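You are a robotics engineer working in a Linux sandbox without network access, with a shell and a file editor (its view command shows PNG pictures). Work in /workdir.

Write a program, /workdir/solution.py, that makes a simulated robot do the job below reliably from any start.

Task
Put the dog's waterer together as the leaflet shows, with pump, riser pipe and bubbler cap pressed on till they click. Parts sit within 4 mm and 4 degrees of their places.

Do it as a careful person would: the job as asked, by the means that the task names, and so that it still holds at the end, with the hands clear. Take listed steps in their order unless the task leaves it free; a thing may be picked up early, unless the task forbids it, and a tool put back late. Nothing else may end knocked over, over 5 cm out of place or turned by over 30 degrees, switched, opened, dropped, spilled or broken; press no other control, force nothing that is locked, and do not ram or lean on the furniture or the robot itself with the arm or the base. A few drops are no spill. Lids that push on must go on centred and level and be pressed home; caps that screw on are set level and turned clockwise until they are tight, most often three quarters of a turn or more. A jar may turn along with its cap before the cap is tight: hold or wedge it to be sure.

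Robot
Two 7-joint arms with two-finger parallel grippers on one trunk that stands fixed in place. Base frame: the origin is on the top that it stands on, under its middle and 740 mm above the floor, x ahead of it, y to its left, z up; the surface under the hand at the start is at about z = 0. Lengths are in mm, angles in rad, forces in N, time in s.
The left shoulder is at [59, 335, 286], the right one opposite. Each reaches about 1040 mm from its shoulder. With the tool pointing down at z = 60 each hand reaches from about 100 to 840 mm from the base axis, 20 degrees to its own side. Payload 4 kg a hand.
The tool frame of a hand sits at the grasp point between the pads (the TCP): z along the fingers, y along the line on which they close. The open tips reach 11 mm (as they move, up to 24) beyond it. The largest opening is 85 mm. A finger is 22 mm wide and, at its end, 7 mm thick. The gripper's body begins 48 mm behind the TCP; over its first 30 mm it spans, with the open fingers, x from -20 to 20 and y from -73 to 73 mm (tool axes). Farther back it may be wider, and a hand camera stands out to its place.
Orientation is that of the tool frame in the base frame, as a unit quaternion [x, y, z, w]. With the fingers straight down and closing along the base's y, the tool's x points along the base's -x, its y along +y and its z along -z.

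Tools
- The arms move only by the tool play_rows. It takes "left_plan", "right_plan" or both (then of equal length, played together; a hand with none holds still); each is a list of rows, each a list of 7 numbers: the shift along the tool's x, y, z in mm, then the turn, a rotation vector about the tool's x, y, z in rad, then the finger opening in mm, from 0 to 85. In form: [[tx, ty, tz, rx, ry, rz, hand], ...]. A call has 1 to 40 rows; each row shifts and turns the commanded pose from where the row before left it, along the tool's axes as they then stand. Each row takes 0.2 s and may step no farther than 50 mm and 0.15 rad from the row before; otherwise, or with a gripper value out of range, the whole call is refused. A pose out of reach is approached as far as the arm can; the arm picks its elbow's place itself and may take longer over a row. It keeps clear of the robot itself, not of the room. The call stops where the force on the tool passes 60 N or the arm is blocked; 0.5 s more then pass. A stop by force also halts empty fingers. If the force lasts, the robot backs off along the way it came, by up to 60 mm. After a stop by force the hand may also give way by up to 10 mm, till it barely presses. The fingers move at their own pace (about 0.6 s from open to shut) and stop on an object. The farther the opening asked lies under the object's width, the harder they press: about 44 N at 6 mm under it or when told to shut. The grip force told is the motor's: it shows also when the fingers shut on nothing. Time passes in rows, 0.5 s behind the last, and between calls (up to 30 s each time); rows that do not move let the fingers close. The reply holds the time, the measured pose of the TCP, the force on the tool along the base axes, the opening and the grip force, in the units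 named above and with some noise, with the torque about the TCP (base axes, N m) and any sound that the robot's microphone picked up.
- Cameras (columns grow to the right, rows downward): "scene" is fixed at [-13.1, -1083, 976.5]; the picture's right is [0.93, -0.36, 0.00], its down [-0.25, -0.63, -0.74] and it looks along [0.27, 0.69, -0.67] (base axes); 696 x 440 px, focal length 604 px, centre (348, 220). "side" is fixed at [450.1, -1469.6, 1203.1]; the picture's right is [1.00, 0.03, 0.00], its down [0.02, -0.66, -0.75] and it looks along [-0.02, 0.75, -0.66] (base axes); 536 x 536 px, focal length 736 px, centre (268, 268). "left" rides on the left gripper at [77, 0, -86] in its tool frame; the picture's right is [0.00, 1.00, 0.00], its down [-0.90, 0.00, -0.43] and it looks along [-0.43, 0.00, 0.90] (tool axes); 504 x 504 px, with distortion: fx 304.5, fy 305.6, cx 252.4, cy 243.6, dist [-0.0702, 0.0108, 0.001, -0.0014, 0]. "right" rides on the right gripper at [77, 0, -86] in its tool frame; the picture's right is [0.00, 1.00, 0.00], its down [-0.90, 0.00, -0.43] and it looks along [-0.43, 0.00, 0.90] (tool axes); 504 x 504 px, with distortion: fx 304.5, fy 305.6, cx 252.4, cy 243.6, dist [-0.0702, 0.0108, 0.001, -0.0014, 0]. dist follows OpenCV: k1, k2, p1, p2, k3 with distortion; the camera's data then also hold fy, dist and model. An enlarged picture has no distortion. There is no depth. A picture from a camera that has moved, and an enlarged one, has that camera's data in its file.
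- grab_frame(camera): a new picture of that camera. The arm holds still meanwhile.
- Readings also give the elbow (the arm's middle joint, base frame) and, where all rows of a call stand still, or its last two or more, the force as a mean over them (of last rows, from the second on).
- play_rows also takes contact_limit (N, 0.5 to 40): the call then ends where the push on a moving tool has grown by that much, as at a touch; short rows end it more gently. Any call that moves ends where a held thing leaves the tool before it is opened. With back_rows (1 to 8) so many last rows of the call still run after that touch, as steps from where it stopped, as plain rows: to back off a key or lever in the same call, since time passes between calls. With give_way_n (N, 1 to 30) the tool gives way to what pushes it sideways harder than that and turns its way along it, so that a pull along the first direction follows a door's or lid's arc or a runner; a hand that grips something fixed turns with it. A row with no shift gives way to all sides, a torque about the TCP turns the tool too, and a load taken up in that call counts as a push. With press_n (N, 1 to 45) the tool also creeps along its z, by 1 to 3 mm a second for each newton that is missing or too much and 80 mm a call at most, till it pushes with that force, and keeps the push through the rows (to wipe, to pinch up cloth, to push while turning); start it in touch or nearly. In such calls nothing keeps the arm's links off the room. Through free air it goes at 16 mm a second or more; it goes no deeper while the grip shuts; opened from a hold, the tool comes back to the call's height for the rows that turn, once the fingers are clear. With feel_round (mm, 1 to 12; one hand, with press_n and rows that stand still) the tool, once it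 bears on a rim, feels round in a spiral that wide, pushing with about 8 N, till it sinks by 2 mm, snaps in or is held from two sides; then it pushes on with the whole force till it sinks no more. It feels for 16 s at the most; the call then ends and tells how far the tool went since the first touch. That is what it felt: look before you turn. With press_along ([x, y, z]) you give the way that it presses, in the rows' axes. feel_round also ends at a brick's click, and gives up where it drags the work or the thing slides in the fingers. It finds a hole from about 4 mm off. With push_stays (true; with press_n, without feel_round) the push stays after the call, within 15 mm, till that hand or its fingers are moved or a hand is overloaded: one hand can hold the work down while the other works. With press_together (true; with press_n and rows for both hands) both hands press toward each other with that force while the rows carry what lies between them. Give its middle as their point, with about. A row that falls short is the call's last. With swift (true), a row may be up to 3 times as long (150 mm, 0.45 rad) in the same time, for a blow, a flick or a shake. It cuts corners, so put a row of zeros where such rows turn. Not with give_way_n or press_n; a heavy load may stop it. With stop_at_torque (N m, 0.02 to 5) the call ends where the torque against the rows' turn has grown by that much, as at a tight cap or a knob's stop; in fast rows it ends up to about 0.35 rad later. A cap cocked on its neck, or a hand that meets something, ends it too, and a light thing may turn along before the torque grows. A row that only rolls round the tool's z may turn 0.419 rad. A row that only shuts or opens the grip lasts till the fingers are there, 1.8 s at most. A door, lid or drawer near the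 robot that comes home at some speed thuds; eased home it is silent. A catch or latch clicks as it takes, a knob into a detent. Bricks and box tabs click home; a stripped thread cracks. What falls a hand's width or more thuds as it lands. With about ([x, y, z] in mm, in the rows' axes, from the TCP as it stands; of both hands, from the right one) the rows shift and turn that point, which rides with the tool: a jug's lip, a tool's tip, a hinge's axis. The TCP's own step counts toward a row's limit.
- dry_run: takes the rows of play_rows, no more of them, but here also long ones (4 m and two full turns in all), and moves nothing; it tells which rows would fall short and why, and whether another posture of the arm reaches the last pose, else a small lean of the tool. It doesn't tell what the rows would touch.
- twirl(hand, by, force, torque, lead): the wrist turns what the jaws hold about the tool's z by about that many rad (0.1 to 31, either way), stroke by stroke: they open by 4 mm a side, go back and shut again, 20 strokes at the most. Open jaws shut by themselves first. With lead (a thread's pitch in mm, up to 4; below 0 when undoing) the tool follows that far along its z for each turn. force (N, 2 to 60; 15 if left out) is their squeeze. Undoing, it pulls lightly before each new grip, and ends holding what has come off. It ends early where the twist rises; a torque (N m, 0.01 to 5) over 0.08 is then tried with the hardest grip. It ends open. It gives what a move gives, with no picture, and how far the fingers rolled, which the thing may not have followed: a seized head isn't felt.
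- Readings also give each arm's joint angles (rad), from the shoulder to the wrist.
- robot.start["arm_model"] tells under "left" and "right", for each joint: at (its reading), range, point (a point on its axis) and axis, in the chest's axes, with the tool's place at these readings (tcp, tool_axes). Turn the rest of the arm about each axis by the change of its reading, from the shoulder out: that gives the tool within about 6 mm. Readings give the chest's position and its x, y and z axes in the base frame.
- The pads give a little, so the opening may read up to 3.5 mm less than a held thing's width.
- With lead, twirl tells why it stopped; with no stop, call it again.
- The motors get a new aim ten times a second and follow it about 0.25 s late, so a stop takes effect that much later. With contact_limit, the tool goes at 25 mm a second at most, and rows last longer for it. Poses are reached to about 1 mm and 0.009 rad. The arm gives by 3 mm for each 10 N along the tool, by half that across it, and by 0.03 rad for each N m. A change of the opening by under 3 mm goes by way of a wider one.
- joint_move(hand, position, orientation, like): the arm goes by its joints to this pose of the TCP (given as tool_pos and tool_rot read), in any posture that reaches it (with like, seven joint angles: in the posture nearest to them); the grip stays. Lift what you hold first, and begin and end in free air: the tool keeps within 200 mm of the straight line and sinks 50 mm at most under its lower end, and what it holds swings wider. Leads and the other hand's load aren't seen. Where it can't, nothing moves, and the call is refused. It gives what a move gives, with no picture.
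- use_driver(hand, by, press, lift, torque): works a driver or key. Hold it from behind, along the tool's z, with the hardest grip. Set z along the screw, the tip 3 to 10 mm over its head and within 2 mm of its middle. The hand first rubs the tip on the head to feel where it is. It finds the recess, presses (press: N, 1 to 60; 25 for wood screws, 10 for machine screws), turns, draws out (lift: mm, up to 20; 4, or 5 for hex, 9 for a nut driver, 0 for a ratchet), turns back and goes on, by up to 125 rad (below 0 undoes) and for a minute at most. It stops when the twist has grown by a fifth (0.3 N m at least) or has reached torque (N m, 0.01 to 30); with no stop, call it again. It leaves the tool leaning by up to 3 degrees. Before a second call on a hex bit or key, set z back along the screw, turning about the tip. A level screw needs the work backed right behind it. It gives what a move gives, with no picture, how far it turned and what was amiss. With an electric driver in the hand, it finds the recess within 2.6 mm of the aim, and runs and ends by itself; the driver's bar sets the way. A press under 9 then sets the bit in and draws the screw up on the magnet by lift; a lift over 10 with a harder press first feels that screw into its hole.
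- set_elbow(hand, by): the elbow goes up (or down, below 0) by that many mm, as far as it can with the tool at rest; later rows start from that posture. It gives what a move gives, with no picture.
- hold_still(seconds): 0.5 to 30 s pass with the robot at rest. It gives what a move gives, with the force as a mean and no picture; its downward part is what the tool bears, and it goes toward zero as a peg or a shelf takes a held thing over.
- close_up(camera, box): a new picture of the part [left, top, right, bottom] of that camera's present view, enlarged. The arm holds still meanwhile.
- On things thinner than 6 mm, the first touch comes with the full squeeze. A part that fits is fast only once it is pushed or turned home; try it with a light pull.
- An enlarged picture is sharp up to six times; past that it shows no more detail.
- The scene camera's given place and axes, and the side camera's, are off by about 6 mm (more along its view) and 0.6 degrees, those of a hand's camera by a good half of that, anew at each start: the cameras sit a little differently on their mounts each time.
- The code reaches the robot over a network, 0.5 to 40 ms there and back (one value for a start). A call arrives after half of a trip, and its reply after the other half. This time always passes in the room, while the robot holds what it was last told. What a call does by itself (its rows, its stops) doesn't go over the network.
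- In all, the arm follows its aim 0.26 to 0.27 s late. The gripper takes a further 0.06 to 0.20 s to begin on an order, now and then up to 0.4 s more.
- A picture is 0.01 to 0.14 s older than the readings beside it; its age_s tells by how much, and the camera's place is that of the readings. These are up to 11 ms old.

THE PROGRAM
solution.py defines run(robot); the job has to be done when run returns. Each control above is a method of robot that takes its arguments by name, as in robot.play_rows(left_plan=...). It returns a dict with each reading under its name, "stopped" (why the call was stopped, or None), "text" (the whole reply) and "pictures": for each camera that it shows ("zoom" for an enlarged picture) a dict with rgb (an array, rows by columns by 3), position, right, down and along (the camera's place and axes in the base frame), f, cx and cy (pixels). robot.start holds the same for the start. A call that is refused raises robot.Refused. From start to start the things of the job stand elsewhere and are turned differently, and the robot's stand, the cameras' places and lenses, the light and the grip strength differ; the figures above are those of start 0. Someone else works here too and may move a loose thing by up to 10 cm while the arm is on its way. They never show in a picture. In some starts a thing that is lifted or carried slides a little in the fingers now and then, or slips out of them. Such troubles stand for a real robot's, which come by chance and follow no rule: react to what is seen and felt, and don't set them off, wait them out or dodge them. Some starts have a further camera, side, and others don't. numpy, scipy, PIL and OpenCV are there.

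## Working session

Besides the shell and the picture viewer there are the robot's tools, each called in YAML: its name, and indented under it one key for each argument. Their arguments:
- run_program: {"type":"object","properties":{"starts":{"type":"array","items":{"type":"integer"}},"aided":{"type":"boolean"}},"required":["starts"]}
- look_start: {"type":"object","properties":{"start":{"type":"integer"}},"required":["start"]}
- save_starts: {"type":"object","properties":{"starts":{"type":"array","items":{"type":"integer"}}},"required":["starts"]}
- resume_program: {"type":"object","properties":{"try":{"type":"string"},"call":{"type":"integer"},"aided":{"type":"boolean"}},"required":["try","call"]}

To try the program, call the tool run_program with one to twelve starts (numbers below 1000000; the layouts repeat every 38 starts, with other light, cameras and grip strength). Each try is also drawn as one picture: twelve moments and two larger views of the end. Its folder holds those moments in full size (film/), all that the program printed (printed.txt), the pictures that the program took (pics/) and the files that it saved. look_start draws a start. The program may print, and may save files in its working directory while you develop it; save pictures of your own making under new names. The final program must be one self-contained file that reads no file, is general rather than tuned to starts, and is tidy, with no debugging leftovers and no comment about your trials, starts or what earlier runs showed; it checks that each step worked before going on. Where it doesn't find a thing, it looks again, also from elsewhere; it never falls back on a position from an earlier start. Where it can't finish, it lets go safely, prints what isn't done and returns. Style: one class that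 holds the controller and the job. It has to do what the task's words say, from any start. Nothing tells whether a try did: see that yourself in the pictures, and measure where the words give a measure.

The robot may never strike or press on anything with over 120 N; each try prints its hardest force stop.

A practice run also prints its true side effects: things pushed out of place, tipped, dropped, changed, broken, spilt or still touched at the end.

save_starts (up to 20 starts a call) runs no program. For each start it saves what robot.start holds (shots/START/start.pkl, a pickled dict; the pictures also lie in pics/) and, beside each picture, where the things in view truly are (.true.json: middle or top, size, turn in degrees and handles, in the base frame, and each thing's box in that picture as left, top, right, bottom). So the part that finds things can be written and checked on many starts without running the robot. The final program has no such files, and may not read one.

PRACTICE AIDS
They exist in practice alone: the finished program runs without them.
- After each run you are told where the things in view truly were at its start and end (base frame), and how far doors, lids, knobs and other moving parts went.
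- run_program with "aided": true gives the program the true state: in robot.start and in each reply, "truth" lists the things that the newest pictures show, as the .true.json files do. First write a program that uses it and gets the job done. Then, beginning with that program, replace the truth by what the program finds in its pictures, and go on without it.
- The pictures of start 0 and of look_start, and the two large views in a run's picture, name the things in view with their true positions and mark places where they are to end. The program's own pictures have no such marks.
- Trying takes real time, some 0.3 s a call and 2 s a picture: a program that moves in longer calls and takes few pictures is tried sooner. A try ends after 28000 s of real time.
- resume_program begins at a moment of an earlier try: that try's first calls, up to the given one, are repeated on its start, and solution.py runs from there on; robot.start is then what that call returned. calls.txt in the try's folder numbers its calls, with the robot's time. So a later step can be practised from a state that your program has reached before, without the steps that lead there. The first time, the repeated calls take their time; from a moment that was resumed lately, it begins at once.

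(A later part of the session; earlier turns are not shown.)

View /workdir/v/a.png

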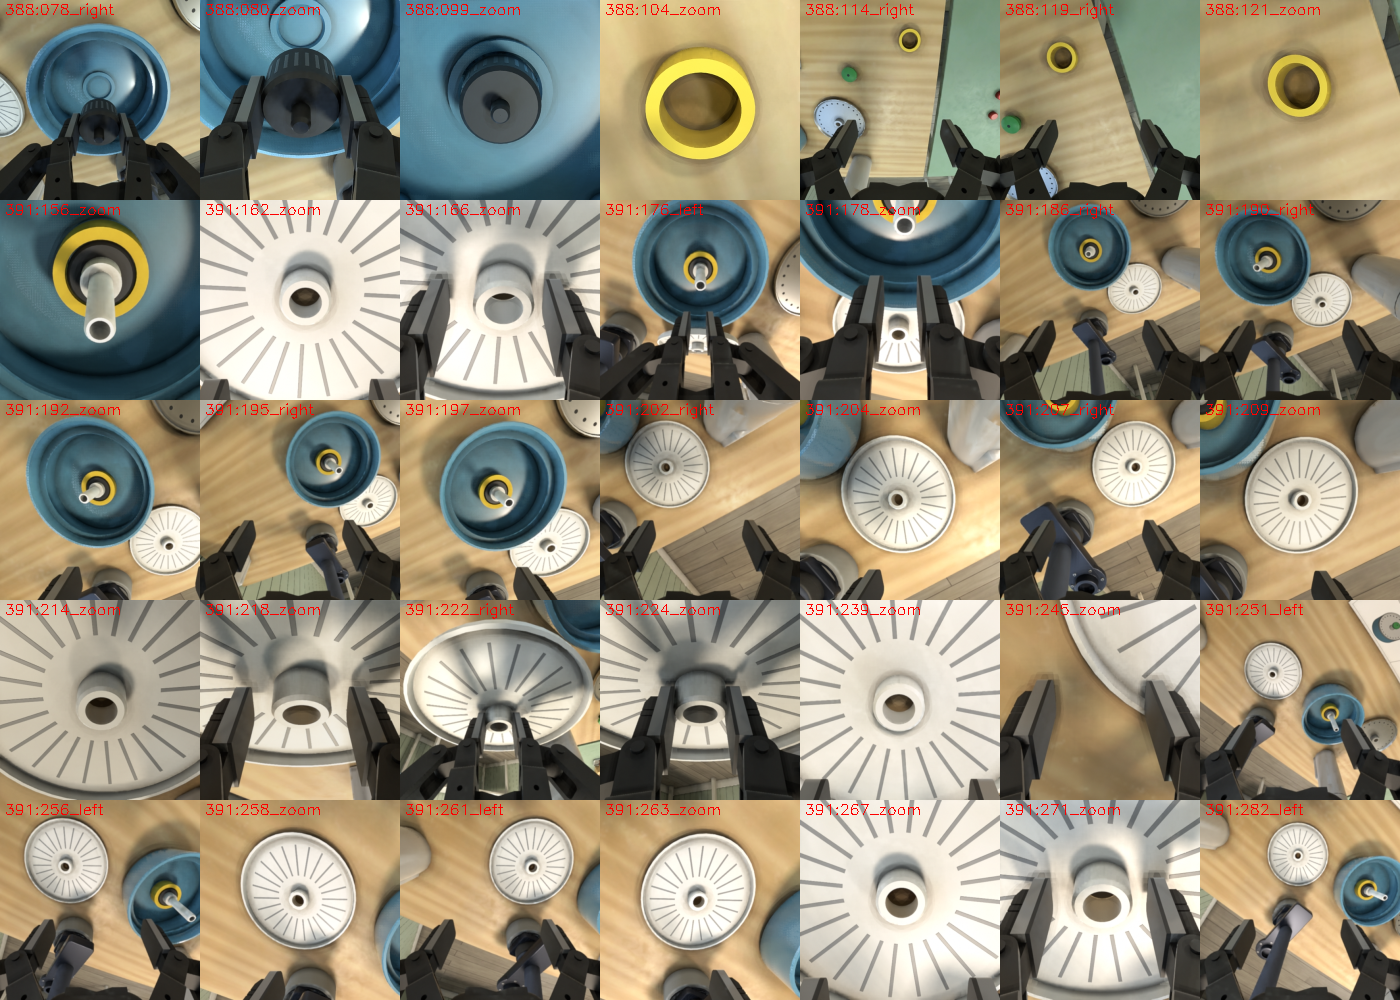

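```bash
cd /workdir && cmp solution.py runs/049_start397/solution.py && echo "same as tested"; grep -n -E "open\(|pickle|truth|imwrite|imread|sleep" solution.py; grep -c "^class " solution.py; awk 'length>120' solution.py | wc -l
```

```text
same as tested
1
0
```

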